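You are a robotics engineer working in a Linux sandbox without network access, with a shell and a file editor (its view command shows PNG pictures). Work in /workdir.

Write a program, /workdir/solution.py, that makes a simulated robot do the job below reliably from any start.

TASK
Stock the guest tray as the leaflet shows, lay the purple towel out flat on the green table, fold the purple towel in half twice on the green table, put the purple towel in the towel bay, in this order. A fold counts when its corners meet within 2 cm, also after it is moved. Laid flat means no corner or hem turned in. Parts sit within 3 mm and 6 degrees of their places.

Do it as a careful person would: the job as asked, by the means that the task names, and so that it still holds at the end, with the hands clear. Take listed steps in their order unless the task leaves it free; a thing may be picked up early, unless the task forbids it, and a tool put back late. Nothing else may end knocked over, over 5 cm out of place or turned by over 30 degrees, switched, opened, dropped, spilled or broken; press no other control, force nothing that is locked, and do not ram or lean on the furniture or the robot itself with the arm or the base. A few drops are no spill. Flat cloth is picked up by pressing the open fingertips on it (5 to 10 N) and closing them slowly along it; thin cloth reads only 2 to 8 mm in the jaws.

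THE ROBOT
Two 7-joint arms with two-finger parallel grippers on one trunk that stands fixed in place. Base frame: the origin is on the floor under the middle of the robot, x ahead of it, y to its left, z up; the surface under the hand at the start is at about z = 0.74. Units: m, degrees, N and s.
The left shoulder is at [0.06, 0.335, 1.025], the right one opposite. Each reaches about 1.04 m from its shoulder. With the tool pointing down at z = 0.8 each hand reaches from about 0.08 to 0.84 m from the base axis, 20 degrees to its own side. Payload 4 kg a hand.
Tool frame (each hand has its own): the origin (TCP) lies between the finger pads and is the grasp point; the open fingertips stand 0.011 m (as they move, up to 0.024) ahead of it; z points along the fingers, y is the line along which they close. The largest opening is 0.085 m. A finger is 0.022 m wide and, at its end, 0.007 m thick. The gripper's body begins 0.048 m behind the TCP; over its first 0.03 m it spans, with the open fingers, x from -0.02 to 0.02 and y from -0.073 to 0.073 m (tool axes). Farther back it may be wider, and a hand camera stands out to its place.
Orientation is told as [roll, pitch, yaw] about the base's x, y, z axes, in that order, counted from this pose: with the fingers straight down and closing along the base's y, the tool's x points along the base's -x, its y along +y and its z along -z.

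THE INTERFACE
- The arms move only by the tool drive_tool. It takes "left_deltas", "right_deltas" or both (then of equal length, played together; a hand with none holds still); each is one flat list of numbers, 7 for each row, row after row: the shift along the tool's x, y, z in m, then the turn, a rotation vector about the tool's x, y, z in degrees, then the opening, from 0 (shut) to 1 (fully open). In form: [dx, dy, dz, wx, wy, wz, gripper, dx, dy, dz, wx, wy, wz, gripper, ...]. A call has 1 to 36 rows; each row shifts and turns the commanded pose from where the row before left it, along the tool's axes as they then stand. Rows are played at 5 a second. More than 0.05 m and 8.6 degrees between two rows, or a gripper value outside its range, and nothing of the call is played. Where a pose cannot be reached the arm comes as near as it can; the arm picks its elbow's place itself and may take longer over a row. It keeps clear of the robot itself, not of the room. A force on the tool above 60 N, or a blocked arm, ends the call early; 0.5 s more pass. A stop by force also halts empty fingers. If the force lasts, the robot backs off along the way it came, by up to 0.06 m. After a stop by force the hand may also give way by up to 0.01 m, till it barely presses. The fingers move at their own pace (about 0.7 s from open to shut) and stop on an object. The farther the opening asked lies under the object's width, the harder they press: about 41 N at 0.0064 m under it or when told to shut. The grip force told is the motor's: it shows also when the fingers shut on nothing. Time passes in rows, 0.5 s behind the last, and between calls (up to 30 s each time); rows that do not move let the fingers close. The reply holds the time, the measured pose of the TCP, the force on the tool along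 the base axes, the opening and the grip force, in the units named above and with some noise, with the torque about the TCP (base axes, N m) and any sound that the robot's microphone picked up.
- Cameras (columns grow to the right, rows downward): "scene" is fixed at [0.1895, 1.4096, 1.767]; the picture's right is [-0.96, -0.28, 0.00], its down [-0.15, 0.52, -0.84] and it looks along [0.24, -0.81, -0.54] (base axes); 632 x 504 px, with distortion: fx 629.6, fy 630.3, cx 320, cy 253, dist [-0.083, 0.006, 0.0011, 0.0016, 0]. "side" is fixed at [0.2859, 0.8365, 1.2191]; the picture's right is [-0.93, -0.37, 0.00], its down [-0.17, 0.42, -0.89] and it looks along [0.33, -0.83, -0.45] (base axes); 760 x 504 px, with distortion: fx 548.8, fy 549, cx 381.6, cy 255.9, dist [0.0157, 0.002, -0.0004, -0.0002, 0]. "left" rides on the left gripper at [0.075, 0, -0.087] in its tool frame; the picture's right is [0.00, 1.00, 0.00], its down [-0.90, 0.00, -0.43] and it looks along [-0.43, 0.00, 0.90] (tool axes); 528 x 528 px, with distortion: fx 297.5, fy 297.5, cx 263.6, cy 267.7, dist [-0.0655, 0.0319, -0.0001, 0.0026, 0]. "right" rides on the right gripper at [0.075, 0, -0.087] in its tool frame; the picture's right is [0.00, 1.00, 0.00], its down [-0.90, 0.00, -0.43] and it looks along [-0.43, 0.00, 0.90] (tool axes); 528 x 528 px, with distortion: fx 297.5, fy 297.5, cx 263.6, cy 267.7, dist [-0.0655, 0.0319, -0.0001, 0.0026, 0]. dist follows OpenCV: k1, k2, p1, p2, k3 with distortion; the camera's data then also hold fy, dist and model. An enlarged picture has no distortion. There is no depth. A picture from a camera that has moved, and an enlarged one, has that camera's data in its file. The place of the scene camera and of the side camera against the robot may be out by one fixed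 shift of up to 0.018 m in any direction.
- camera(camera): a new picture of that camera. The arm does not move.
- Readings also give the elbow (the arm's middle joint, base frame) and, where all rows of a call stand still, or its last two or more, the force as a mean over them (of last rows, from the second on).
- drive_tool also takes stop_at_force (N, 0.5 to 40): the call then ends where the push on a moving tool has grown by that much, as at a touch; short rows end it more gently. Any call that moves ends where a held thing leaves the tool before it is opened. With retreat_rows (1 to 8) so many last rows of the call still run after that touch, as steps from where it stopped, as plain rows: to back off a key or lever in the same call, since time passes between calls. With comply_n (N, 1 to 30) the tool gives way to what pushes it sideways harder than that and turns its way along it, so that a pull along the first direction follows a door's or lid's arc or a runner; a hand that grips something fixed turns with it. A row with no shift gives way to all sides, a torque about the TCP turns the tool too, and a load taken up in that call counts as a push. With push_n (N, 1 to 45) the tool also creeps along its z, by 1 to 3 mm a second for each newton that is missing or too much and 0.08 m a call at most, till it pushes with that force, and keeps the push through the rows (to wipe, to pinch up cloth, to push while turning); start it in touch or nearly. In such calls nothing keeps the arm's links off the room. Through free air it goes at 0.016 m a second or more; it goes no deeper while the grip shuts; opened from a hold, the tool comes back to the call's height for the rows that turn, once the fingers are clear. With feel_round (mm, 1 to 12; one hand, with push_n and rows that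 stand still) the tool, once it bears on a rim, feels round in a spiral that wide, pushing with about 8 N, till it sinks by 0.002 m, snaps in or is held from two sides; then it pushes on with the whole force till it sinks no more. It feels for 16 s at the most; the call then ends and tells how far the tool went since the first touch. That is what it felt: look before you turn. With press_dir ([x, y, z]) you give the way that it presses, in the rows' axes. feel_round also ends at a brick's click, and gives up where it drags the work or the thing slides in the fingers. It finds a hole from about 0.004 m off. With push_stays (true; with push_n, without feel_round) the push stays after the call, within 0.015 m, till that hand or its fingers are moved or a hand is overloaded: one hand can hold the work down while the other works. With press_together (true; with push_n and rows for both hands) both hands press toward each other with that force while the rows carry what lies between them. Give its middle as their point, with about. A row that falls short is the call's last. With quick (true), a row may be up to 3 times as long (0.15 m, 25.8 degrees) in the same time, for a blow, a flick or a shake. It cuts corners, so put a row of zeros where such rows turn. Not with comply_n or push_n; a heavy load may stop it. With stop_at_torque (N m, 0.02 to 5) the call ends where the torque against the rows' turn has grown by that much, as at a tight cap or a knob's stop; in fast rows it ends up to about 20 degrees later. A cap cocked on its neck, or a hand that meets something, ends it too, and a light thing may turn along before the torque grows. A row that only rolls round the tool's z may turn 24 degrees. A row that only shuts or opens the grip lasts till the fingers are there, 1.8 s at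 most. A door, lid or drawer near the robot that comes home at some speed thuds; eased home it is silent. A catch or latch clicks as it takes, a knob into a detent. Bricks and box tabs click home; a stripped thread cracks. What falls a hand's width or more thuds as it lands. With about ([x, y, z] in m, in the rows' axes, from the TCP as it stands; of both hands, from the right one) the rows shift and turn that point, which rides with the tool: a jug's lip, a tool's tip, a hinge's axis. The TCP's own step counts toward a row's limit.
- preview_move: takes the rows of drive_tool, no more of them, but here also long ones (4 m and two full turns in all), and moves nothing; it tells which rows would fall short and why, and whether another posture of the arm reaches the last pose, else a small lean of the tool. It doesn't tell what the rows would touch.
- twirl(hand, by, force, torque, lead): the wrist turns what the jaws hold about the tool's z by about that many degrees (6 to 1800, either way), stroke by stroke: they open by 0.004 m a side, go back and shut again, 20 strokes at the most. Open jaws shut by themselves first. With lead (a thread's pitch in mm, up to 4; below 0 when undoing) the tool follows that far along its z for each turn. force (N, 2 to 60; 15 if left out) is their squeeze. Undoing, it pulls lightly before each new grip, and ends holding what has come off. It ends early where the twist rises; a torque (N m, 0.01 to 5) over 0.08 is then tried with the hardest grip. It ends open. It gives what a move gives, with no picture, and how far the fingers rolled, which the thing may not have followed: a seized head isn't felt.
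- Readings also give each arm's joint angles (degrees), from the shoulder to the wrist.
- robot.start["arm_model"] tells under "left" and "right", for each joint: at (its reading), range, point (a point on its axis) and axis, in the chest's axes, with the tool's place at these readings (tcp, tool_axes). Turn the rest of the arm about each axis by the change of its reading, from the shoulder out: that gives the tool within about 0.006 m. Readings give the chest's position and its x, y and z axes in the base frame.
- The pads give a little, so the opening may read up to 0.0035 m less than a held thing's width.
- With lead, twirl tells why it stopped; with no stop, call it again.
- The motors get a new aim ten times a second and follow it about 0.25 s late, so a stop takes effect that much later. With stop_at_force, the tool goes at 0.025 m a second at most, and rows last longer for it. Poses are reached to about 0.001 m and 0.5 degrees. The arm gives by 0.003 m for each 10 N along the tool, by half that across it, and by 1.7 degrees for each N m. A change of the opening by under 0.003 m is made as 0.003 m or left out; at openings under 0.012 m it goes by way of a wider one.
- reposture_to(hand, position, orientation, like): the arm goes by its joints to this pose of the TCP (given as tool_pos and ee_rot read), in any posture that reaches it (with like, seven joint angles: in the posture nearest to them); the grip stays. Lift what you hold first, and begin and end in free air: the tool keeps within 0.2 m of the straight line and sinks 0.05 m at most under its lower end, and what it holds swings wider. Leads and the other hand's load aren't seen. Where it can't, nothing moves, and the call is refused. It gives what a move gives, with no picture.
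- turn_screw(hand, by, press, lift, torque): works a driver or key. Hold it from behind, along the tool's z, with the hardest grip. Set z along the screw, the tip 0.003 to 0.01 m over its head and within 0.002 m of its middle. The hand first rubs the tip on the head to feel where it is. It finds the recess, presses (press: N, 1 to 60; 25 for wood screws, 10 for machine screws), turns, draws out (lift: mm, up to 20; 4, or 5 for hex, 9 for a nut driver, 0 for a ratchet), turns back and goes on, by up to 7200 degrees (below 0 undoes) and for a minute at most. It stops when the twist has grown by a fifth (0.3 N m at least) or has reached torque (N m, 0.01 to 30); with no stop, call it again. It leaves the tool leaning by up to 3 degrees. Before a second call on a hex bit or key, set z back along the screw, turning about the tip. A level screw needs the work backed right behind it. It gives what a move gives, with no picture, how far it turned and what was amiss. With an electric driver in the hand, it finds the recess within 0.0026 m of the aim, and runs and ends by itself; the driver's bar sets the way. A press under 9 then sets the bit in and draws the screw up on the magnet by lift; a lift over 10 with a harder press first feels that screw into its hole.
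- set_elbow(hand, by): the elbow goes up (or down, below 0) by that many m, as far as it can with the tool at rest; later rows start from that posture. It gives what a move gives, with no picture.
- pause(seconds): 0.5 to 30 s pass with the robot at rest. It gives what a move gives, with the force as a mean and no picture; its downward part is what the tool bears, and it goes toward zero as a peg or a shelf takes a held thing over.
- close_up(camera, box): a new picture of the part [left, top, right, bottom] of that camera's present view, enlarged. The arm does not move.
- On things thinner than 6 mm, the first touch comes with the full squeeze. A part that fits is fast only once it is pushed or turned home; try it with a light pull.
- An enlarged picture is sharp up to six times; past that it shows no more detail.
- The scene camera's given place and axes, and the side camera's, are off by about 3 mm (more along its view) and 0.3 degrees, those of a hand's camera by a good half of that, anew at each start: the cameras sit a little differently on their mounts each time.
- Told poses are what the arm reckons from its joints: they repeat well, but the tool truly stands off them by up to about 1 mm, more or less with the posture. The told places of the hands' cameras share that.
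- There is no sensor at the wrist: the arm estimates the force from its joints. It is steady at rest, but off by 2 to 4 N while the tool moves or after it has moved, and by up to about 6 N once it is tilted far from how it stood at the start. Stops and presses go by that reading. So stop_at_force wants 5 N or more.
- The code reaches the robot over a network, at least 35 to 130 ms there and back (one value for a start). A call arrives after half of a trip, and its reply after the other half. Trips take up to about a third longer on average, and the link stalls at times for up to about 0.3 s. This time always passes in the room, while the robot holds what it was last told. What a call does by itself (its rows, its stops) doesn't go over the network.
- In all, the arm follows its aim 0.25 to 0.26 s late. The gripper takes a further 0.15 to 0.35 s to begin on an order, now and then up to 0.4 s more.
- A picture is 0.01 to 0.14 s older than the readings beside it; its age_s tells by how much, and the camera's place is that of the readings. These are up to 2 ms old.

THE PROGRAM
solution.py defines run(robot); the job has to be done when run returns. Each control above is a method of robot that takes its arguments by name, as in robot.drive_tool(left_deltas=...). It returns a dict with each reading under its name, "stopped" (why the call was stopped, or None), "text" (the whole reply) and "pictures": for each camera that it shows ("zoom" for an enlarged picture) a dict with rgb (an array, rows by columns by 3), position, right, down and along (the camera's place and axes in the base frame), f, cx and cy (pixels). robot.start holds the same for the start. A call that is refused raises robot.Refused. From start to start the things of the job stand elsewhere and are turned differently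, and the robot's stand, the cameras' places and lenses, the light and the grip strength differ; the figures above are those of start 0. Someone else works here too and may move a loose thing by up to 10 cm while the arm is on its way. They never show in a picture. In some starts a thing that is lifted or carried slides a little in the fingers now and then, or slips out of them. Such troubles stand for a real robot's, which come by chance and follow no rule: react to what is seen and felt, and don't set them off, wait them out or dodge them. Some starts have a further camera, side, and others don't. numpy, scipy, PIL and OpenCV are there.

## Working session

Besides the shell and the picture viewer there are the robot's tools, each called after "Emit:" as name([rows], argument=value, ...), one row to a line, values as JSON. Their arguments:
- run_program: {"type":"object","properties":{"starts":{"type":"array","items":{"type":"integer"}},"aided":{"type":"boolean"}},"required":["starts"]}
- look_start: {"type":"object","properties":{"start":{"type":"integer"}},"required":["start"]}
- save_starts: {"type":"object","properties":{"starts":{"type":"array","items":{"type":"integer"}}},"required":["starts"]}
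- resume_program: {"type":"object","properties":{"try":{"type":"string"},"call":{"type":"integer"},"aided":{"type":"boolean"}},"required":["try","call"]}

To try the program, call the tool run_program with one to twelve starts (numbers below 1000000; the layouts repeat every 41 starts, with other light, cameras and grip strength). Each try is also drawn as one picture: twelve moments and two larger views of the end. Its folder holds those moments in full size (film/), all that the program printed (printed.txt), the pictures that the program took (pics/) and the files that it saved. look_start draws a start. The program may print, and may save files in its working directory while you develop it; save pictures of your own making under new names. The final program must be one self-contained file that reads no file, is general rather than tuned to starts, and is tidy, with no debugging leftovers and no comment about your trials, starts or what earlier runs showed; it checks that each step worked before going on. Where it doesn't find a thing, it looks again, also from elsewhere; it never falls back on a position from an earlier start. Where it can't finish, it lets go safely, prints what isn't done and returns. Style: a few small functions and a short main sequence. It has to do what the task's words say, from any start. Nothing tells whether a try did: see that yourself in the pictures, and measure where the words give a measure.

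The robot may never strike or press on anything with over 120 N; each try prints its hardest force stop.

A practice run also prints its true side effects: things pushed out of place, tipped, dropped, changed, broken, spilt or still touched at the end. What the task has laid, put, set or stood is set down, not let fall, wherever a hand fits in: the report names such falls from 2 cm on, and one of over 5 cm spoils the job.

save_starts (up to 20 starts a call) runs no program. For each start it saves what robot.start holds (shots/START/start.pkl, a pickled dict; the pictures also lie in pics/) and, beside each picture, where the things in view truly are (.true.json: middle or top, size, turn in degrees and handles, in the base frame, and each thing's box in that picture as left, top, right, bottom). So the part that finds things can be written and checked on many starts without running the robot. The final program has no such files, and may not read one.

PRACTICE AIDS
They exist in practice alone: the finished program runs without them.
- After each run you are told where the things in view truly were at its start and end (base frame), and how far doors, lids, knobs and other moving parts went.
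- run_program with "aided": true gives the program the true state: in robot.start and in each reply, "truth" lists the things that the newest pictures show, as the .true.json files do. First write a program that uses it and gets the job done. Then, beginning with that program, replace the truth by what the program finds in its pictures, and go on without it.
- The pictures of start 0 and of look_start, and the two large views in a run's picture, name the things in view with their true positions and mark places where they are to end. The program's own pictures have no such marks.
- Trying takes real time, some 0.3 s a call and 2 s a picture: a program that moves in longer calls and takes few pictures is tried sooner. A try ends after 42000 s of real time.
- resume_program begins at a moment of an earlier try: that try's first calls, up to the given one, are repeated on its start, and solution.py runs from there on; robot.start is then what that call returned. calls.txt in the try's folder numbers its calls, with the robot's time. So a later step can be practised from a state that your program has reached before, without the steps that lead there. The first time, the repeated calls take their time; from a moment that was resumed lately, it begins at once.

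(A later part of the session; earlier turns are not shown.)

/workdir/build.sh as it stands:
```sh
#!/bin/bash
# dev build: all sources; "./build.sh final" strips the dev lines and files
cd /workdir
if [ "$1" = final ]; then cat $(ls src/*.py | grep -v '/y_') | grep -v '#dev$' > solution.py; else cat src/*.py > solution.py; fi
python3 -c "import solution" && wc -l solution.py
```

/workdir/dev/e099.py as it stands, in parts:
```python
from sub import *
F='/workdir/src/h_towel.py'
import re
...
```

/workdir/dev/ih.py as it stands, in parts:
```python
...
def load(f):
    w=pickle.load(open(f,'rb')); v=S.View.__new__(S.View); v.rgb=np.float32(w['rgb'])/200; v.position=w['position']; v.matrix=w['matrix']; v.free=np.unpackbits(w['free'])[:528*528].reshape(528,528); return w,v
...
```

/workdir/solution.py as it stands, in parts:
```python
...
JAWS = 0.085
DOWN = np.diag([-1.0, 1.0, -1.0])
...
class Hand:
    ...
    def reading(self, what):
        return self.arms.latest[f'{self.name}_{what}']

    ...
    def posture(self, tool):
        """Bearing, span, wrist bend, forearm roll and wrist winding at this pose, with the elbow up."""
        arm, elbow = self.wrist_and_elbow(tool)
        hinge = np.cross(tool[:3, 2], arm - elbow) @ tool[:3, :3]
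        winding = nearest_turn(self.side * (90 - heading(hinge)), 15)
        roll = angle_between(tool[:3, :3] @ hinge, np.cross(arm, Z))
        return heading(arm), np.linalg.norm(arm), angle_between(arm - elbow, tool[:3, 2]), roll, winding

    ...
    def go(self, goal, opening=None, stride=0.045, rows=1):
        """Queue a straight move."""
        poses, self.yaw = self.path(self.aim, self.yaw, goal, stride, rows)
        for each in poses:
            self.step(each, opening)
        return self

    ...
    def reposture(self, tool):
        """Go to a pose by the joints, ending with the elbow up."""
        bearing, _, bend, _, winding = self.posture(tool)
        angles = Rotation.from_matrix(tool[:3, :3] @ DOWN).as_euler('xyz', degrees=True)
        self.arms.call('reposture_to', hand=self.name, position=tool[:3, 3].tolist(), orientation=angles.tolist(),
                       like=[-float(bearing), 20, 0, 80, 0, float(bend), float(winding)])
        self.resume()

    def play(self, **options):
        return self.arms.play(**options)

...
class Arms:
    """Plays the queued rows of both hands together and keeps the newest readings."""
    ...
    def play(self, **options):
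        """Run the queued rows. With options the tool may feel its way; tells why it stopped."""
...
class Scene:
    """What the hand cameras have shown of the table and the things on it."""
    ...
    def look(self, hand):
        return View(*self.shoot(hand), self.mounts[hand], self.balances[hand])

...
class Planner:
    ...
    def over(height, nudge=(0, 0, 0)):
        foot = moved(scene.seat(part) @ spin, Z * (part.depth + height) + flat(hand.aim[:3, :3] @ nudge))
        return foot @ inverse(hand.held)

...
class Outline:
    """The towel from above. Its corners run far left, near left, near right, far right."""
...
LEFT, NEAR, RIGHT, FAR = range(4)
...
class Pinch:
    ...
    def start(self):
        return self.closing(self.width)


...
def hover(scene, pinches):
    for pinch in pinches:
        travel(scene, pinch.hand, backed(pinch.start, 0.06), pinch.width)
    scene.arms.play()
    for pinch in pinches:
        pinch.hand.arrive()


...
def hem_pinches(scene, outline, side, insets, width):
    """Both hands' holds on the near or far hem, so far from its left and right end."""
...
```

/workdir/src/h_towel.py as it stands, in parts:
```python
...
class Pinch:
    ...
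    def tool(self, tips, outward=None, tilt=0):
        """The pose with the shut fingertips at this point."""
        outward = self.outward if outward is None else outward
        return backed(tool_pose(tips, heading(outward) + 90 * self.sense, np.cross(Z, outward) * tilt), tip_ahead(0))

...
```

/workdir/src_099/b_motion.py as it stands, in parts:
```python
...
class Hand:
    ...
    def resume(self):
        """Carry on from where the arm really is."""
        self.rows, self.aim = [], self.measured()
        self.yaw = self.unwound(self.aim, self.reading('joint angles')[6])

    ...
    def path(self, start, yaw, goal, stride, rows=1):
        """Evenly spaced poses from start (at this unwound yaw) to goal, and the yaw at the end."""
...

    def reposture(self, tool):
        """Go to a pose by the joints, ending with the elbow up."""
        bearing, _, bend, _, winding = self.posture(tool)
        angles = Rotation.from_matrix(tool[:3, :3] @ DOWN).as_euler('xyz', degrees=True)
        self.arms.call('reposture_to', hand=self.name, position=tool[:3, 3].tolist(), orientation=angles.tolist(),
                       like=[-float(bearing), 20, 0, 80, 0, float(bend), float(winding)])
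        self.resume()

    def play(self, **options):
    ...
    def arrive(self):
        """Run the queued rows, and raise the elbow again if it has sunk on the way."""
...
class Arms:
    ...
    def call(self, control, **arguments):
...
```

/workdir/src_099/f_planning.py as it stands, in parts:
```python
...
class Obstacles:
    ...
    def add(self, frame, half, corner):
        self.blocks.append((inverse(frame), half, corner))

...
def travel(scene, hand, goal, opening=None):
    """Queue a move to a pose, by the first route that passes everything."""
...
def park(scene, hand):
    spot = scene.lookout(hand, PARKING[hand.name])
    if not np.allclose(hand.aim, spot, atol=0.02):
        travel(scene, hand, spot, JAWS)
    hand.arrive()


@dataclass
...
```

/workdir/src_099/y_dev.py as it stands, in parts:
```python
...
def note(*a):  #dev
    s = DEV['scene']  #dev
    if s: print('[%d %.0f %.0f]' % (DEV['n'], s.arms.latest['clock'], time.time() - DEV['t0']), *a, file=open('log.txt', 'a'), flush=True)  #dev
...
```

```bash
cd /workdir && cp solution.py /workdir/final_099.py && cat >> solution.py <<'EOF'


def run(robot):
    scene = Scene(Arms(robot))
    def tell(tag):
        print(tag, [(h.name, h.reading('tool_pos'), h.reading('joint angles'), h.reading('elbow'), np.round(h.posture(h.aim), 2).tolist()) for h in scene.arms.hands])
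    tell('start')
    print([(j['range']) for j in robot.start['arm_model']['right']['joints']] if 'arm_model' in robot.start and 'joints' in robot.start['arm_model']['right'] else robot.start.get('arm_model'))
    c = np.array([[630, 154, 740], [394, 233, 740], [354, -53, 740], [536, -141, 740]]) / 1000
    o = Outline(c, 0.06, np.vstack([np.linspace(c[i], c[(i + 1) % 4], 200) for i in range(4)]))
    homes = [h.aim for h in scene.arms.hands]
    for attempt in range(2):
        try:
            hover(scene, hem_pinches(scene, o, NEAR, (0.06, 0.014), 0.047))
        except Trouble as t:
            print('Trouble', t, scene.arms.latest['text'])
        tell('hover')
        for h, home in zip(scene.arms.hands, homes):
            h.go(home)
        try:
            scene.arms.play()
        except Trouble as t:
            print('Trouble', t)
        tell('back')
        scene.arms.right.reposture(homes[1])
        tell('reposture')
EOF
```

```text
(no output)
```

Emit:
resume_program(try="099_start1095", call=317, aided=false)

```text
start 1095: the program ran to its end; ended at 637 s after 6 calls; force stops 0; side effects: none; picture: runs/101_start1095/film.png
truly, at the start (base frame, m): guest tray middle [0.461, -0.354, 0.753], turned 20.0 degrees; green rinsing cup middle [0.483, 0.431, 0.784], turned -80.0 degrees; green cup lid middle [0.394, 0.416, 0.761], turned -80.0 degrees; shampoo bottle middle [0.581, 0.331, 0.79], turned -80.0 degrees; body wash bottle middle [0.512, 0.319, 0.79], turned -80.0 degrees; white soap dish middle [0.308, 0.445, 0.756], turned -72.0 degrees; yellow soap bar middle [0.43, 0.321, 0.759], turned -80.0 degrees; toothbrush box middle [0.563, 0.465, 0.827], turned -80.0 degrees; toothbrush box middle [0.573, 0.406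, 0.827], turned -80.0 degrees; purple towel middle [0.486, 0.049, 0.754], its own corners [[0.629, 0.153, 0.743], [0.392, 0.234, 0.744], [0.355, -0.055, 0.743], [0.544, -0.134, 0.758]], 63% lying open; green table top [0.67, 0.05, 0.74], turned -90.0 degrees; towel bay top [0.485, -0.42, 0.745], turned 20.0 degrees; grey parts board middle [0.457, 0.371, 0.753], turned -80.0 degrees; leaflet middle [0.807, -0.011, 0.873], turned -106.0 degrees
truly, at the end (base frame, m): guest tray middle [0.463, -0.354, 0.753], turned 20.0 degrees; green rinsing cup middle [0.359, -0.249, 0.791], turned -89.0 degrees; green cup lid middle [0.359, -0.248, 0.836], turned -88.0 degrees; shampoo bottle middle [0.454, -0.287, 0.788], turned 21.0 degrees; body wash bottle middle [0.511, -0.267, 0.788], turned 18.0 degrees; white soap dish middle [0.385, -0.312, 0.769], turned 20.0 degrees; yellow soap bar middle [0.387, -0.313, 0.776], turned -160.0 degrees; toothbrush box middle [0.426, -0.217, 0.825], turned -160.0 degrees; toothbrush box middle [0.481, -0.196, 0.825], turned -160.0 degrees; purple towel middle [0.486, 0.049, 0.754], its own corners [[0.629, 0.153, 0.743], [0.392, 0.234, 0.744], [0.355, -0.055, 0.743], [0.543, -0.134, 0.758]], 63% lying open; green table top [0.67, 0.05, 0.74], turned -90.0 degrees; towel bay top [0.487, -0.42, 0.745], turned 20.0 degrees; grey parts board middle [0.457, 0.371, 0.753], turned -80.0 degrees; leaflet middle [0.807, -0.011, 0.873], turned -106.0 degrees
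truly, parts that move: brown carton left bottom flap turns from 90 (shut) to 0 (open) degrees: 0 at the start, 0 to 0 on the way, 0 at the end; brown carton front bottom flap turns from 90 (shut) to 0 (open) degrees: 0 at the start, 0 to 0 on the way, 0 at the end; brown carton back bottom flap turns from 90 (shut) to 0 (open) degrees: 0 at the start, 0 to 0 on the way, 0 at the end
oint angles: [12.9, 28.5, -17.1, 120.9, 19.0, 29.7, 53.6]
left_elbow: [0.256, 0.2909, 1.395]
right_tool_pos: [0.3849, -0.049, 0.8501]
right_ee_rot: [3.2, 0.1, -96.8]
right_force: [-0.7, 0.5, -0.1]
right_ft_torque: [-0.12, -0.3, 0.18]
right_width: 0.0474
right_grip_force: 0.0
right_joint angles: [175.2, -67.3, 89.7, 110.0, 71.5, 83.7, -21.1]
right_elbow: [0.445, -0.35, 1.1929]
right hand out of reach, approached as far as the arm can: row 6 (row 6: joint 1 at its end (1 is at the shoulder); short by 0.033 m and 1.0 degrees)
left joints allow a turn about the tool's z of: [170.0, -310.0]
right joints allow a turn about the tool's z of: [160.0, -190.0]
chest position: [0.0001, 0.0, 1.0248]
chest axes: [[1.0, 0.0, 0.0], [0.0, 1.0, 0.0], [0.0, 0.0, 1.0]]
hover [('left', [0.3995, 0.1719, 0.8225], [12.9, 28.5, -17.1, 120.9, 19.0, 29.7, 53.6], [0.256, 0.2909, 1.395], [-26.59, 0.37, 28.37, 2.37, 69.16]), ('right', [0.3849, -0.049, 0.8501], [175.2, -67.3, 89.7, 110.0, 71.5, 83.7, -21.1], [0.445, -0.35, 1.1929], [43.06, 0.44, 40.44, 3.67, 37.39])]
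back [('left', [0.4841, 0.198, 1.0591], [2.5, 20.1, -21.5, 81.0, 7.5, 80.2, 66.1], [0.202, 0.3301, 1.4211], [-18.01, 0.56, 79.76, 0.16, 72.06]), ('right', [0.4843, -0.0926, 1.0555], [169.2, -50.5, 87.7, 74.4, 51.6, 101.8, 21.2], [0.3768, -0.379, 1.297], [29.67, 0.6, 82.92, 0.11, 60.05])]
reposture [('left', [0.4842, 0.198, 1.0597], [2.6, 20.2, -21.5, 80.8, 7.6, 80.4, 66.0], [0.2031, 0.3289, 1.421], [-18.01, 0.56, 79.76, 0.16, 72.06]), ('right', [0.4843, -0.0922, 1.0543], [7.7, 29.0, -37.3, 72.4, 17.5, 84.1, 46.9], [0.2599, -0.31, 1.395], [29.95, 0.59, 82.06, 0.28, 60.11])]
hover [('left', [0.3996, 0.1713, 0.8218], [12.3, 28.7, -17.9, 120.9, 19.6, 29.6, 53.3], [0.257, 0.293, 1.3949], [-26.51, 0.37, 28.01, 2.02, 69.83]), ('right', [0.3696, -0.0411, 0.8235], [26.5, 35.1, -26.5, 110.0, 28.6, 39.7, 10.9], [0.2774, -0.2281, 1.371], [45.58, 0.43, 35.9, 4.87, 32.53])]
back [('left', [0.4852, 0.1979, 1.06], [2.0, 20.5, -22.3, 80.4, 7.9, 80.7, 65.2], [0.205, 0.3309, 1.4201], [-18.0, 0.56, 80.28, 0.19, 71.46]), ('right', [0.4842, -0.0932, 1.0543], [7.2, 29.1, -37.5, 72.5, 17.2, 84.1, 46.8], [0.26, -0.3111, 1.3939], [29.6, 0.59, 82.17, 0.14, 60.12])]
reposture [('left', [0.4852, 0.1981, 1.0598], [2.0, 20.5, -22.3, 80.4, 7.9, 80.7, 65.2], [0.205, 0.3309, 1.4201], [-18.0, 0.56, 80.28, 0.19, 71.46]), ('right', [0.4851, -0.0927, 1.055], [7.4, 29.2, -37.5, 72.1, 17.2, 84.4, 46.8], [0.261, -0.3111, 1.394], [29.65, 0.6, 82.44, 0.05, 60.06])]
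```

```bash
cd /workdir && ./build.sh final
```

```text
2076 solution.py
```

```bash
cd /workdir && python3 - <<'EOF'
import re,glob,numpy as np
n=0;bad=[];A=[]
for f in sorted(glob.glob('runs/0[5-9]*/log.txt')):
    for l in open(f):
        if 'elbow' in l or '->' in l or 'pinched' in l:
            for m in re.findall(r'\[((?:-?[0-9.]+, ){6}-?[0-9.]+)\]',l):
                a=np.array(eval(m)); n+=1; A.append(a)
                if abs(a[0])>110 or a[1]<0 or abs(a[2])>100 or abs(a[4])>100 or a[5]<0: bad.append((f.split('/')[1],l[:28].strip(),a.tolist()))
print(n,len(bad),len({b[0] for b in bad}))
seen=set()
for b in bad:
    if b[0] not in seen: seen.add(b[0]); print(b)
print(np.percentile(A,[0.5,5,50,95,99.5],axis=0).round())
EOF
cat src/g_parts.py
```

```text
2099 14 10
('050_start2', '[116 286 2176] elbow right 0', [113.2, -41.1, 93.2, 72.8, 41.9, 101.0, 116.9])
('060_start32', '[107 248 937] TOWEL pinched', [50.7, 34.7, 31.3, 142.6, -109.9, 29.9, 52.1])
('060_start38', '[85 176 661] TOWEL pinched [', [-4.7, 38.0, -33.7, 143.6, -26.5, -12.4, 162.6])
('080_start642', '[69 140 629] TOWEL pinched [', [4.4, 37.1, -29.5, 138.4, 5.6, -1.9, -33.7])
('085_start743', '[83 168 634] elbow right 0.0', [-37.9, 75.4, -102.4, 19.8, 96.5, 107.5, 175.2])
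('085_start753', '[103 229 818] elbow right 0.', [-35.8, 76.2, -101.5, 17.8, 96.7, 106.3, 175.3])
('085_start773', '[89 208 743] elbow right 0.0', [-23.1, 75.9, -101.7, 19.4, 96.4, 106.6, 175.0])
('085_start778', '[83 181 678] elbow right 0.0', [-20.0, 75.1, -101.8, 16.9, 96.9, 107.6, 176.1])
('086_start806', '[88 205 669] TOWEL pinched [', [3.8, 36.6, -28.6, 139.4, 6.9, -3.0, -37.5])
('098_start888', '[66 150 536] TOWEL pinched [', [1.1, 37.4, -30.5, 139.2, 4.0, -2.2, -30.1])
[[ -57.   23.  -92.   26.  -77.    3. -118.]
 [ -16.   33.  -30.   41.  -51.   11.  -42.]
 [  23.   43.    1.  101.   -7.   35.   57.]
 [  58.   69.   28.  134.   31.   78.   99.]
 [  88.   75.   65.  139.   63.  104.  175.]]

# ---------------------------------------------------------------- stocking the tray

NUDGES = 0.0007 * np.array([(0, 0, 0), (0, 0, 0), (1, 0, 0), (0, 1, 0), (-1, 0, 0), (0, -1, 0),
                            (1, -1, 0), (-1, 1, 0), (1, 1, 0), (-1, -1, 0)])
CORNER_FIRST = [(-3, 4, 12), (-3, -2, 12), (3, -2.5, 12), (3, -5, 11), (2, -8, 6), (0, -11, 0)]  # outward, up (mm), lean


def tidied(part, frame):
    """A fitted pose made exact where the part plainly stands level. A round part keeps its spin, or is given one."""
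    rotation = frame[:3, :3]
    if not part.shape.symmetry and 45 < tilt_of(frame) < 160:
        rotation = turn(Z, heading(rotation[:, 2])) @ turn(Y, tilt_of(frame))
    elif not part.shape.symmetry:
        rotation = turn(swing(part.frame[:3, 2], rotation[:, 2])) @ part.frame[:3, :3]
    if tilt_of(frame) < 3:
        rotation = turn(swing(rotation[:, 2], Z)) @ rotation
    return pose(place(frame, part.shape.middle), rotation) @ pose(-part.shape.middle)


def hollowness(shape, frame, view):
    """Above zero if the view shows a rim where the shape has one, below if it shows a closed face there."""
    points, normals, on_rim = outline(shape, frame, view)
    seen = on_rim & view.sees(points)
    return nearest_edges(view, view.project(points[seen]), normals[seen], seen[seen], 2)[1].mean() - 0.23 if seen.any() else 0


def either_way_up(scene, part, view):
    """The fit of the part near where it was; for one that has tumbled, end for end if that matches better."""
    shape, fits = part.shape.bare(), []
    tumbled = part.fell_at is not None or tilt_of(part.frame) > 45
    ends = (0, 180) if tumbled and part.shape not in (BOX, SOAP) else (0,)
    for guess, end in zip(rocked(shape, part.frame, np.outer(ends, part.frame[:3, 1])), ends):
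        yawed = rocked(shape, guess, np.outer((0, -12, 12, -24, 24) if tilt_of(part.frame) > 45 else (0,), Z))
        score, frame = match(shape, yawed, [view], 0.012, LOOSE, [other.middle for other in scene.others(part)])
        fits.append((score + hollowness(shape, frame, view) - 0.03 * bool(end), score, frame))
    note('close', part.name, [np.round(f[:2], 2).tolist() for f in fits], show(max(fits, key=by_score)[2]))  #dev
    return max(fits, key=by_score)[1:]


def floor_under(scene, part, point):
    """The height of what the part stands on there: its seat, the board or the table."""
    seat = scene.seat(part)[:3, 3]
    if part.deep and np.linalg.norm(flat(point - seat)) < 0.012:
        return seat[2]
    return TABLE + (BOARD.size[2] if scene.board.covers(point) else 0)


def close_look(scene, hand, part, tool, opening):
    """Hover at a pose and fit the part from there. One that rests level on a floor is fitted as just that."""
    park(scene, hand.other)
    travel(scene, hand, tool, min(opening, JAWS)).arrive()
    view, shape = scene.look(hand), part.shape.bare()
    score, frame = either_way_up(scene, part, view)
    middle = place(frame, shape.middle)
    floor = floor_under(scene, part, middle)
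    rolls = (0, 90) if shape.symmetry and lies(frame) else (0,)
    levels = [resting(shape, levelled(frame[:3, :3] @ turn(Z, roll)), middle, floor) for roll in rolls]
    level_score, level = match(shape, levels, [view], 0.008, (5, 5, 0.1, 0.1, 0.1, 10))
    note('  level', round(level_score, 2), show(level), truly(scene, part, level))  #dev
    if level_score > score - 0.06:
        score, frame = level_score, level
    keep(view, part.name + '_close', [(part.shape, frame)])  #dev
    if score < (SURE if shape.label else 0.5):
        raise part.missed(f'the {part.name} is no longer where it was')
    part.frame = by_print(part.shape, tidied(part, frame), [view])
    return view


def find_label(scene, hand, part):
    """Look at a standing bottle from one side after another; tells whether its label has been seen."""
    misfit = np.zeros(360)
    for _ in range(4):
        planner = Planner(scene, part)
        tools = [part.frame @ grip for grip, width in grips(part, 0)
                 if np.isfinite(planner.cost(hand, part.frame @ grip, width, PICK_ROOM))]
        if not tools:
            break
        tool = min(tools, key=lambda tool: abs(angle_between(tool[:3, 0], -part.frame[:3, 1]) - 35))
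        view = close_look(scene, hand, part, backed(tool), part.shape.size[0] + PICK_ROOM)
        if tilt_of(part.frame) > 1:
            break
        misfit += label_fit(part.shape, pose(part.frame[:3, 3]), view)[0]
        part.frame = pose(part.frame[:3, 3], turn(Z, misfit.argmin()))
        note('label', show(part.frame), truly(scene, part, part.frame))  #dev
        if label_aspect(part.frame, view) < 80:
            return True
    return False


def squeeze(hand, part, width):
    """Close on a part no harder than it takes: a toothbrush box would be crushed by jaws that shut."""
    hand.grip(width - (0.0045 if part.shape is BOX else 0.0028))
    if hand.reading('grip_force') < 9:
        hand.grip(hand.opening - 0.0032)
    if abs(hand.reading('width') - width) > 0.004 or not hand.holds():
        raise Trouble(f'the fingers missed the {part.name}')


def pick(scene, part, plan, replan):
    """Hover over the part, look again, take hold of it and queue the lift."""
    hand = plan.hand
    for _ in range(3):
        hover = backed(part.frame @ plan.grip)
        expected = part.frame
        close_look(scene, hand, part, hover, plan.width + PICK_ROOM)
        if angle_between(expected[:3, 2], part.frame[:3, 2]) > 45:
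            raise Trouble(f'the {part.name} lies the other way round')
        if np.isinf(Planner(scene, part).cost(hand, part.frame @ plan.grip, plan.width, PICK_ROOM)):
            plan = replan()
        if plan is None or plan.hand is not hand:
            raise Trouble(f'the {part.name} lies otherwise than it seemed')
        error = inverse(hover) @ backed(part.frame @ plan.grip)
        if np.linalg.norm(error[:3, 3]) < 0.03 and np.linalg.norm(rotvec(error[:3, :3])) < 25:
            break
    grasp = part.frame @ plan.grip
    hand.go(backed(grasp, BACK_OFF - 0.015), min(plan.width + PICK_ROOM, JAWS), 0.015).play()
    if hand.go(grasp, stride=0.005).play(stop_at_force=10):
        raise Trouble(f'the fingers met something over the {part.name}')
    squeeze(hand.go(grasp), part, plan.width)
    note('grip', part.name, plan.width, hand.reading('width'), hand.reading('grip_force'), rel(hand.measured(), grasp, grasp[:3, :3]), hand.reading('joint angles'))  #dev
    error = inverse(hand.aim) @ grasp  # the jaws make up for the rest of the arm's error
    hand.load, hand.held = part, pose(error[:3, 3] * (1, 0, 1), turn(Y, rotvec(error[:3, :3])[1])) @ inverse(plan.grip)
    part.seated, part.fell_at, part.missed_at = False, None, ()
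    DEV['fresh'] = True  #dev
    hand.shift(0.024 * (part.frame[:3, 2] if tilt_of(part.frame) < 20 else Z), stride=0.012)
    return plan


def look_in_hand(hand, view, doubt=0.08):
    """Find how the held part sits in the jaws: as before, unless it has slid beyond doubt. Tells whether it was found."""
    tool, shape = hand.aim, hand.load.shape.bare()
    axes, expected = tool[:3, :3], tool @ hand.held
    score, frame = match(shape, [expected], [view], 0.002, (2, 0.6, 0.05, 0.4, 0.4, 0.3), axes=axes)
    end_on = hand.load.shape is BOX and np.linalg.norm(flat(place(inverse(expected), view.position))) < 0.018
    angles = [0] if end_on else range(-15, 16, 3)  # seen end on, a box does not show its tilt
    slid = [moved(tool @ pose(rotation=turn(Y, angle)) @ hand.held, -Z * drop)
            for angle in angles for drop in np.arange(0, 0.013, 0.002)]
    slid_score, slid_frame = match(shape, slid, [view], 0.003, (2, 0.6, 2, 0.5, 3, 0.5), axes=axes)
    note('in hand', hand.load.name, round(score, 2), rel(frame, expected, axes), '| slid', round(slid_score, 2), rel(slid_frame, expected, axes))  #dev
    note('   exp', truly(None, hand.load, expected), 'fit', truly(None, hand.load, frame)[9:27], 'slid', truly(None, hand.load, slid_frame)[9:27])  #dev
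    if slid_score > score + doubt * (1 + angle_between(slid_frame[:3, 2], frame[:3, 2]) / 10):
        note('SLID')  #dev
        score, frame = slid_score, slid_frame
    if score > 0.35:
        spin = shape.label and label_spin(shape, frame, [view]) or 0
        hand.held = inverse(tool) @ frame @ pose(rotation=turn(Z, spin))
    hand.load.frame = tool @ hand.held
    return score > 0.35


def lower(hand, goal, force=7, beyond=0.008):
    """Go down until the held part bears on something; tells how far above the goal it ended."""
    hand.go(moved(goal, -beyond * Z), stride=0.002).play(stop_at_force=force)
    return ((hand.aim - goal) @ hand.held)[2, 3]


def release(hand):
    """Open the jaws a little and queue the way back."""
    hand.load.frame = hand.aim @ hand.held
    hand.load = None
    hand.grip(hand.reading('width') + PUT_ROOM)
    hand.go(backed(hand.aim), stride=0.022)


def set_down(scene, hand, goal):
    """Carry the held part to a pose on the table and leave it there."""
    part = hand.load
    travel(scene, hand, moved(goal @ inverse(hand.held), 0.022 * Z)).arrive()
    view = scene.look(hand)
    keep(view, part.name + '_relay', [(part.shape, hand.aim @ hand.held)])  #dev
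    look_in_hand(hand, view)
    tool = goal @ inverse(hand.held)
    hand.go(moved(tool, 0.008 * Z), stride=0.007).play()
    above = lower(hand, tool, beyond=tool[2, 3] - TABLE)
    note('set down', round(above * 1000, 1), hand.reading('force'))  #dev
    if above > 0.01:
        raise Trouble(f'something is in the way of the {part.name}')
    release(hand)
    part.frame = settled(part.shape, goal)


def put_aside(scene, hand):
    """Set the held part down on a free spot of the table, upright if the grip allows it."""
    part, grip = hand.load, inverse(hand.held)
    planner = Planner(scene, part)
    for tip, spot in itertools.product([np.eye(3), levelled((hand.aim @ hand.held)[:3, :3])], relay_spots(scene, part)):
        goals = [resting(part.shape, turn(Z, yaw) @ tip, spot, TABLE) for yaw in range(0, 360, 15)]
        costs = [planner.cost(hand, goal @ grip, hand.reading('width'), PUT_ROOM)
                 + abs(hand.unwound(goal @ grip) - hand.yaw) / 400 for goal in goals]
        if np.isfinite(min(costs)):
            return set_down(scene, hand.shift(0.025 * Z, stride=0.012), goals[np.argmin(costs)])


def sight_tray(scene, view, spot):
    """Fit the tray anew, so that a spot on its top (mm) is just where this view shows it."""
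    rest = view.without(part for part in scene.parts if part.seated or part is scene.arms.right.load)
    score, frame = match(TRAY, [scene.tray.frame], [rest], 0.01, (5, 5, 0.5, 0.1, 0.1, 2))
    note('tray', round(score, 2), show(frame), 'moved', mm(10 * (frame - scene.tray.frame)[:2, 3]))  #dev
    if score < 0.36 + 20 * distance(frame[:3, 3], scene.tray.frame[:3, 3]):
        raise Trouble('the tray is no longer where it was')
    spot = np.array([*spot, TRAY_TOP]) / 1000
    seen = view.on_level(view.project(place(frame, spot)), TABLE + spot[2])
    scene.tray.frame = pose(seen, turn(Z, heading(frame[:3, 0]))) @ pose(-spot)


def sight_seat(scene, hand, doubt=0.08):
    """Fit the held part and the tray in one picture, so that they share the camera's errors."""
    view = scene.look(hand)
    found = look_in_hand(hand, view, doubt)
    keep(view, hand.load.name + '_seat', [(hand.load.shape, hand.load.frame), (TRAY, scene.tray.frame)])  #dev
    if not found:
        raise Trouble(f'the {hand.load.name} has shifted in the fingers')
    sight_tray(scene, view, hand.load.seat[:2])


def corner_first(scene, hand, home, attempt):
    """Lean a box over its slot, and queue the rest: a corner dips in, slides into the slot's corner, and the box is righted.

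    The depth of the dip is felt for. Tells how much higher than expected it was found.
    """
    part, planner = hand.load, Planner(scene, hand.load)
    ways = []
    for side in (X + Y, X - Y, Y - X, -X - Y):
        corner, mouth = side * part.shape.size / 2, home @ hand.held @ pose(Z * part.depth)
        boxes = [mouth @ pose(corner + (side * out + Z * up) / 1000, turn(np.cross(Z, side), lean)) @ pose(-corner)
                 for out, up, lean in CORNER_FIRST]
        way = [box @ inverse(hand.held) for box in boxes]
        ways.append((planner.cost(hand, way[2], hand.reading('width'), 0), way))
    ways = [way for cost, way in sorted(ways, key=by_score) if np.isfinite(cost)]
    note('   corners', len(ways))  #dev
    if not ways:
        hand.go(moved(home, Z * (part.depth + 0.003)), stride=0.012).play()
        return 0
    first, *rest = ways[attempt % len(ways)]
    hand.go(first, stride=0.012).play()
    error = lower(hand, rest[0], 5) + 0.001
    note('   felt', round(error * 1000, 1), hand.reading('force'))  #dev
    for tool in rest:
        hand.go(moved(tool, Z * error), stride=0.01)
    return error


def seat(scene, hand, spin):
    """Lower the held part into its seat in small steps; where it catches on the rim, look and try again."""
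    part = hand.load

    def over(height, nudge=(0, 0, 0)):
        foot = moved(scene.seat(part) @ spin, Z * (part.depth + height) + flat(hand.aim[:3, :3] @ nudge))
        return foot @ inverse(hand.held)

    planned = over(-part.depth)
    travel(scene, hand, over(0.018)).arrive()
    sight_seat(scene, hand)
    for attempt, nudge in enumerate(NUDGES[:5] if part.shape is BOX else NUDGES):
        home = over(-part.depth)
        turned = np.linalg.norm(rotvec((inverse(planned) @ home)[:3, :3])) > 4
        if turned and np.isinf(Planner(scene, part).cost(hand, home, hand.reading('width'), PUT_ROOM)):
            raise Trouble(f'the {part.name} has turned in the fingers')
        hand.go(over(0.008), stride=0.006).play()
        sight_seat(scene, hand, 0.03 if attempt and part.shape is BOX else 0.08)
        home = over(-part.depth, nudge)
        if part.shape is BOX and VAR.get('boxerr'): e = VAR['boxerr'][part.seat[0] > 50]; home = moved(home, Z * e); note('INJECT height', e)  #dev
        if part.shape is BOX:
            home = moved(home, Z * corner_first(scene, hand, home, attempt))
        else:
            for height in (0.005, 0.003):
                hand.go(over(height, nudge)).play()
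            hand.go(over(0.0015, nudge))
        if fault(part): lower(hand.go(over(0.0015, np.array([0.003, 0, 0]) * DEV['rng'].choice((1, -1)))), over(-part.depth), 9); return release(hand)  #dev
        above = lower(hand, home)
        note('lowered', part.name, round(above * 1000, 1), rel(hand.aim @ hand.held, home @ hand.held, hand.aim[:3, :3]), hand.reading('force'), hand.reading('joint angles'))  #dev
        if 0.0015 < above < 0.7 * part.depth and part.deep:
            above = lower(hand, home, 11)
            note('  again', round(above * 1000, 1))  #dev
        if above < -0.0065:
            raise Trouble(f'there is nothing under the {part.name}')
        if above < (0.45 * part.depth if part.deep else 0.0014):
            return release(hand)
        if above > 0.7 * part.depth and part.shape is not BOX:
            hand.held = inverse(hand.aim) @ moved(hand.aim @ hand.held, Z * (part.depth - above))
        hand.shift(Z * max(0.004, part.depth - above), stride=0.004)
    raise Trouble(f'the {part.name} would not go into its seat')


def check_seated(scene, hand, part):
    """Look from two places whether the part is in its seat, and not perched on the rim or cocked."""
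    views, sideways = [scene.look(hand)], hand.aim[:3, 1]
    toward_shoulder = np.sign(sideways @ (hand.shoulder - hand.aim[:3, 3]))
    with suppress(Trouble):
        travel(scene, hand, within_reach(hand, moved(hand.aim, 0.07 * toward_shoulder * sideways + 0.04 * Z))).play()
    views.append(scene.look(hand))
    home = pose(scene.seat(part)[:3, 3], levelled(part.frame[:3, :3]))
    shape, cocked = part.shape.bare(above=part.depth * part.deep), 1 if part.deep else 4
    score, frame = match(shape, [home], views, 0.003, (2, 2, 0.5, 0.5, 0.5, 3))
    perched = [moved(home, Z * part.depth * share) for share in ((0, 1) if part.deep else (0, 0.5, 1))]
    rival = match(shape, perched, views, 0.005, (3, 3, 2, cocked, cocked, 3))
    note('check seated/free', round(score, 2), round(rival[0], 2))  #dev
    if rival[0] > score + (0.06 if part.deep else 0.025):
        score, frame = rival
    off = place(frame, shape.middle) - place(home, shape.middle)
    DEV['blind'] = False  #dev
    frame = by_print(part.shape, frame, views)
    if part.shape is BOX and VAR.get('upend') == part.seat[0] and not DEV.get('upended'): frame = frame @ pose(0.16 * Z, turn(Y, 180)); DEV['upended'] = DEV['blind'] = True; note('INJECT upend')  #dev
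    note('check', part.name, round(score, 2), mm(off * 10), round(tilt_of(frame), 1), truly(scene, part, frame))  #dev
    for k, view in enumerate(views): keep(view, part.name + '_check%d' % k, [(part.shape, home)])  #dev
    part.seated = (score > LIKELY and tilt_of(frame) < 4.5 and np.linalg.norm(flat(off)) < 0.004 and off[2] < 0.4 * part.depth
                   and not (shape.label and label_belies(shape, pose(frame[:3, 3], scene.seat(part)[:3, :3]), views)))
    part.frame = home if part.seated else frame
    if not part.seated:
        raise Trouble(f'the {part.name} does not sit in its place')


def relay_plan(scene, part):
    planner = Planner(scene, part)
    return planner.to_relay() or (planner.to_turn_over() if tilt_of(part.frame) > 45 else None)


def relay(scene, part):
    """Stand a part where the right hand can take it on from, or lay it so that it can be stood up, or clear a neighbour away."""
    near = [other for other in scene.others(part) if not other.seated and distance(other.middle, part.middle) < 0.12]
    for each in [part] + sorted(near, key=lambda other: distance(other.middle, part.middle)):
        if plan := relay_plan(scene, each):
            note('relay', each.name, plan.hand.name, round(plan.cost, 2), show(plan.goal), 'grip', show(plan.grip))  #dev
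            plan = pick(scene, each, plan, lambda: relay_plan(scene, each))
            return set_down(scene, plan.hand, plan.goal)
    raise part.missed(f'neither hand can get at the {part.name}')


def seating_plan(scene, part):
    """How the right hand can take the part to its seat from where it stands, if it can."""
    part.frame = tidied(part, part.frame)
    if tilt_of(part.frame) > 1 or part.shape.label and not find_label(scene, scene.arms.right, part):
        return None
    return Planner(scene, part).to_seat(part.frame)


def stock(scene, part):
    """Bring one part to its seat: by way of a relay spot, unless the right hand can take it as it stands."""
    for thing in (scene.tray, part):
        if thing.lost:
            raise Trouble(f'the {thing.name} is not to be seen')
    for _ in range(5):
        if plan := seating_plan(scene, part):
            break
        relay(scene, part)
    else:
        raise Trouble(f'the {part.name} could not be stood up')
    note('seat', part.name, round(plan.cost, 2), 'grip', show(plan.grip))  #dev
    plan = pick(scene, part, plan, lambda: Planner(scene, part).to_seat(part.frame))
    seat(scene, plan.hand, pose(rotation=scene.seat(part)[:3, :3].T @ plan.goal[:3, :3]))
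    plan.hand.play()
    check_seated(scene, plan.hand, part)
```

```bash
cd /workdir/dev && python3 - <<'EOF'
def rep(F,a,b):
    s=open(F).read(); assert s.count(a)==1,(F,a,s.count(a)); open(F,'w').write(s.replace(a,b))
B='/workdir/src/b_motion.py'
rep(B,'''    def reposture(self, tool):
        """Go to a pose by the joints, ending with the elbow up."""
        bearing, _, bend, _, winding = self.posture(tool)
        angles = Rotation.from_matrix(tool[:3, :3] @ DOWN).as_euler('xyz', degrees=True)
        self.arms.call('reposture_to', hand=self.name, position=tool[:3, 3].tolist(), orientation=angles.tolist(),
                       like=[-float(bearing), 20, 0, 80, 0, float(bend), float(winding)])
        self.resume()
''','''    def usual_joints(self, tool):
        """Roughly the joint angles at this pose, with the elbow up."""
        bearing, _, bend, _, winding = self.posture(tool)
        return np.array([-bearing, 20, 0, 80, 0, bend, winding])

    def reposture(self, tool):
        """Go to a pose by the joints, ending with the elbow up."""
        angles = Rotation.from_matrix(tool[:3, :3] @ DOWN).as_euler('xyz', degrees=True)
        self.arms.call('reposture_to', hand=self.name, position=tool[:3, 3].tolist(), orientation=angles.tolist(),
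                       like=self.usual_joints(tool).tolist())
        self.resume()

    def untwist(self):
        """Go back to the usual posture if the shoulder or the wrist has flipped over. This takes free air all round."""
        if abs(self.reading('joint angles') - self.usual_joints(self.aim))[:6].max() > 100:
            note('UNTWIST', self.name, self.reading('joint angles'))  #dev
            with suppress(Trouble):
                self.reposture(self.aim)
''')
rep('/workdir/src/f_planning.py','''        travel(scene, hand, spot, JAWS)
    hand.arrive()
''','''        travel(scene, hand, spot, JAWS)
    hand.arrive()
    hand.untwist()
''')
rep('/workdir/src/h_towel.py','''        scene.arms.play()
        views = [scene.look(hand) for hand in scene.arms.hands]
''','''        scene.arms.play()
        for hand in scene.arms.hands:
            hand.untwist()
        views = [scene.look(hand) for hand in scene.arms.hands]
''')
EOF
cd /workdir && ./build.sh final && python3 - <<'EOF'
import sys,pickle,numpy as np
sys.path.insert(0,'/workdir')
from solution import *
d=pickle.load(open('/workdir/runs/100_start1095/s014.pkl','rb'))
class R: start=d['latest']
a=Arms(R)
for h in a.hands: print(np.round(h.reading('joint angles')-h.usual_joints(h.aim)), h.usual_joints(h.aim).tolist()); h.untwist()
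EOF
cp solution.py final_102.py; rm -rf src_102; cp -r src src_102; python3 -c "print([(s,s%41) for s in (1341,1317,1318,1319,1320,1321,1322,1323,1324,1325,1326,1327)])"
```

```text
2089 solution.py
[ 5. -9.  7.  5. -1.  0.  2.] [-6.53019011326533, 20.0, 0.0, 80.0, 0.0, 84.25757155276533, 149.5375057486835]
[-52.   1.  -5.  -9.   2.   0.  -1.] [23.711908427854254, 20.0, 0.0, 80.0, 0.0, 88.32562121669883, 149.80518299359989]
[(1341, 29), (1317, 5), (1318, 6), (1319, 7), (1320, 8), (1321, 9), (1322, 10), (1323, 11), (1324, 12), (1325, 13), (1326, 14), (1327, 15)]
```

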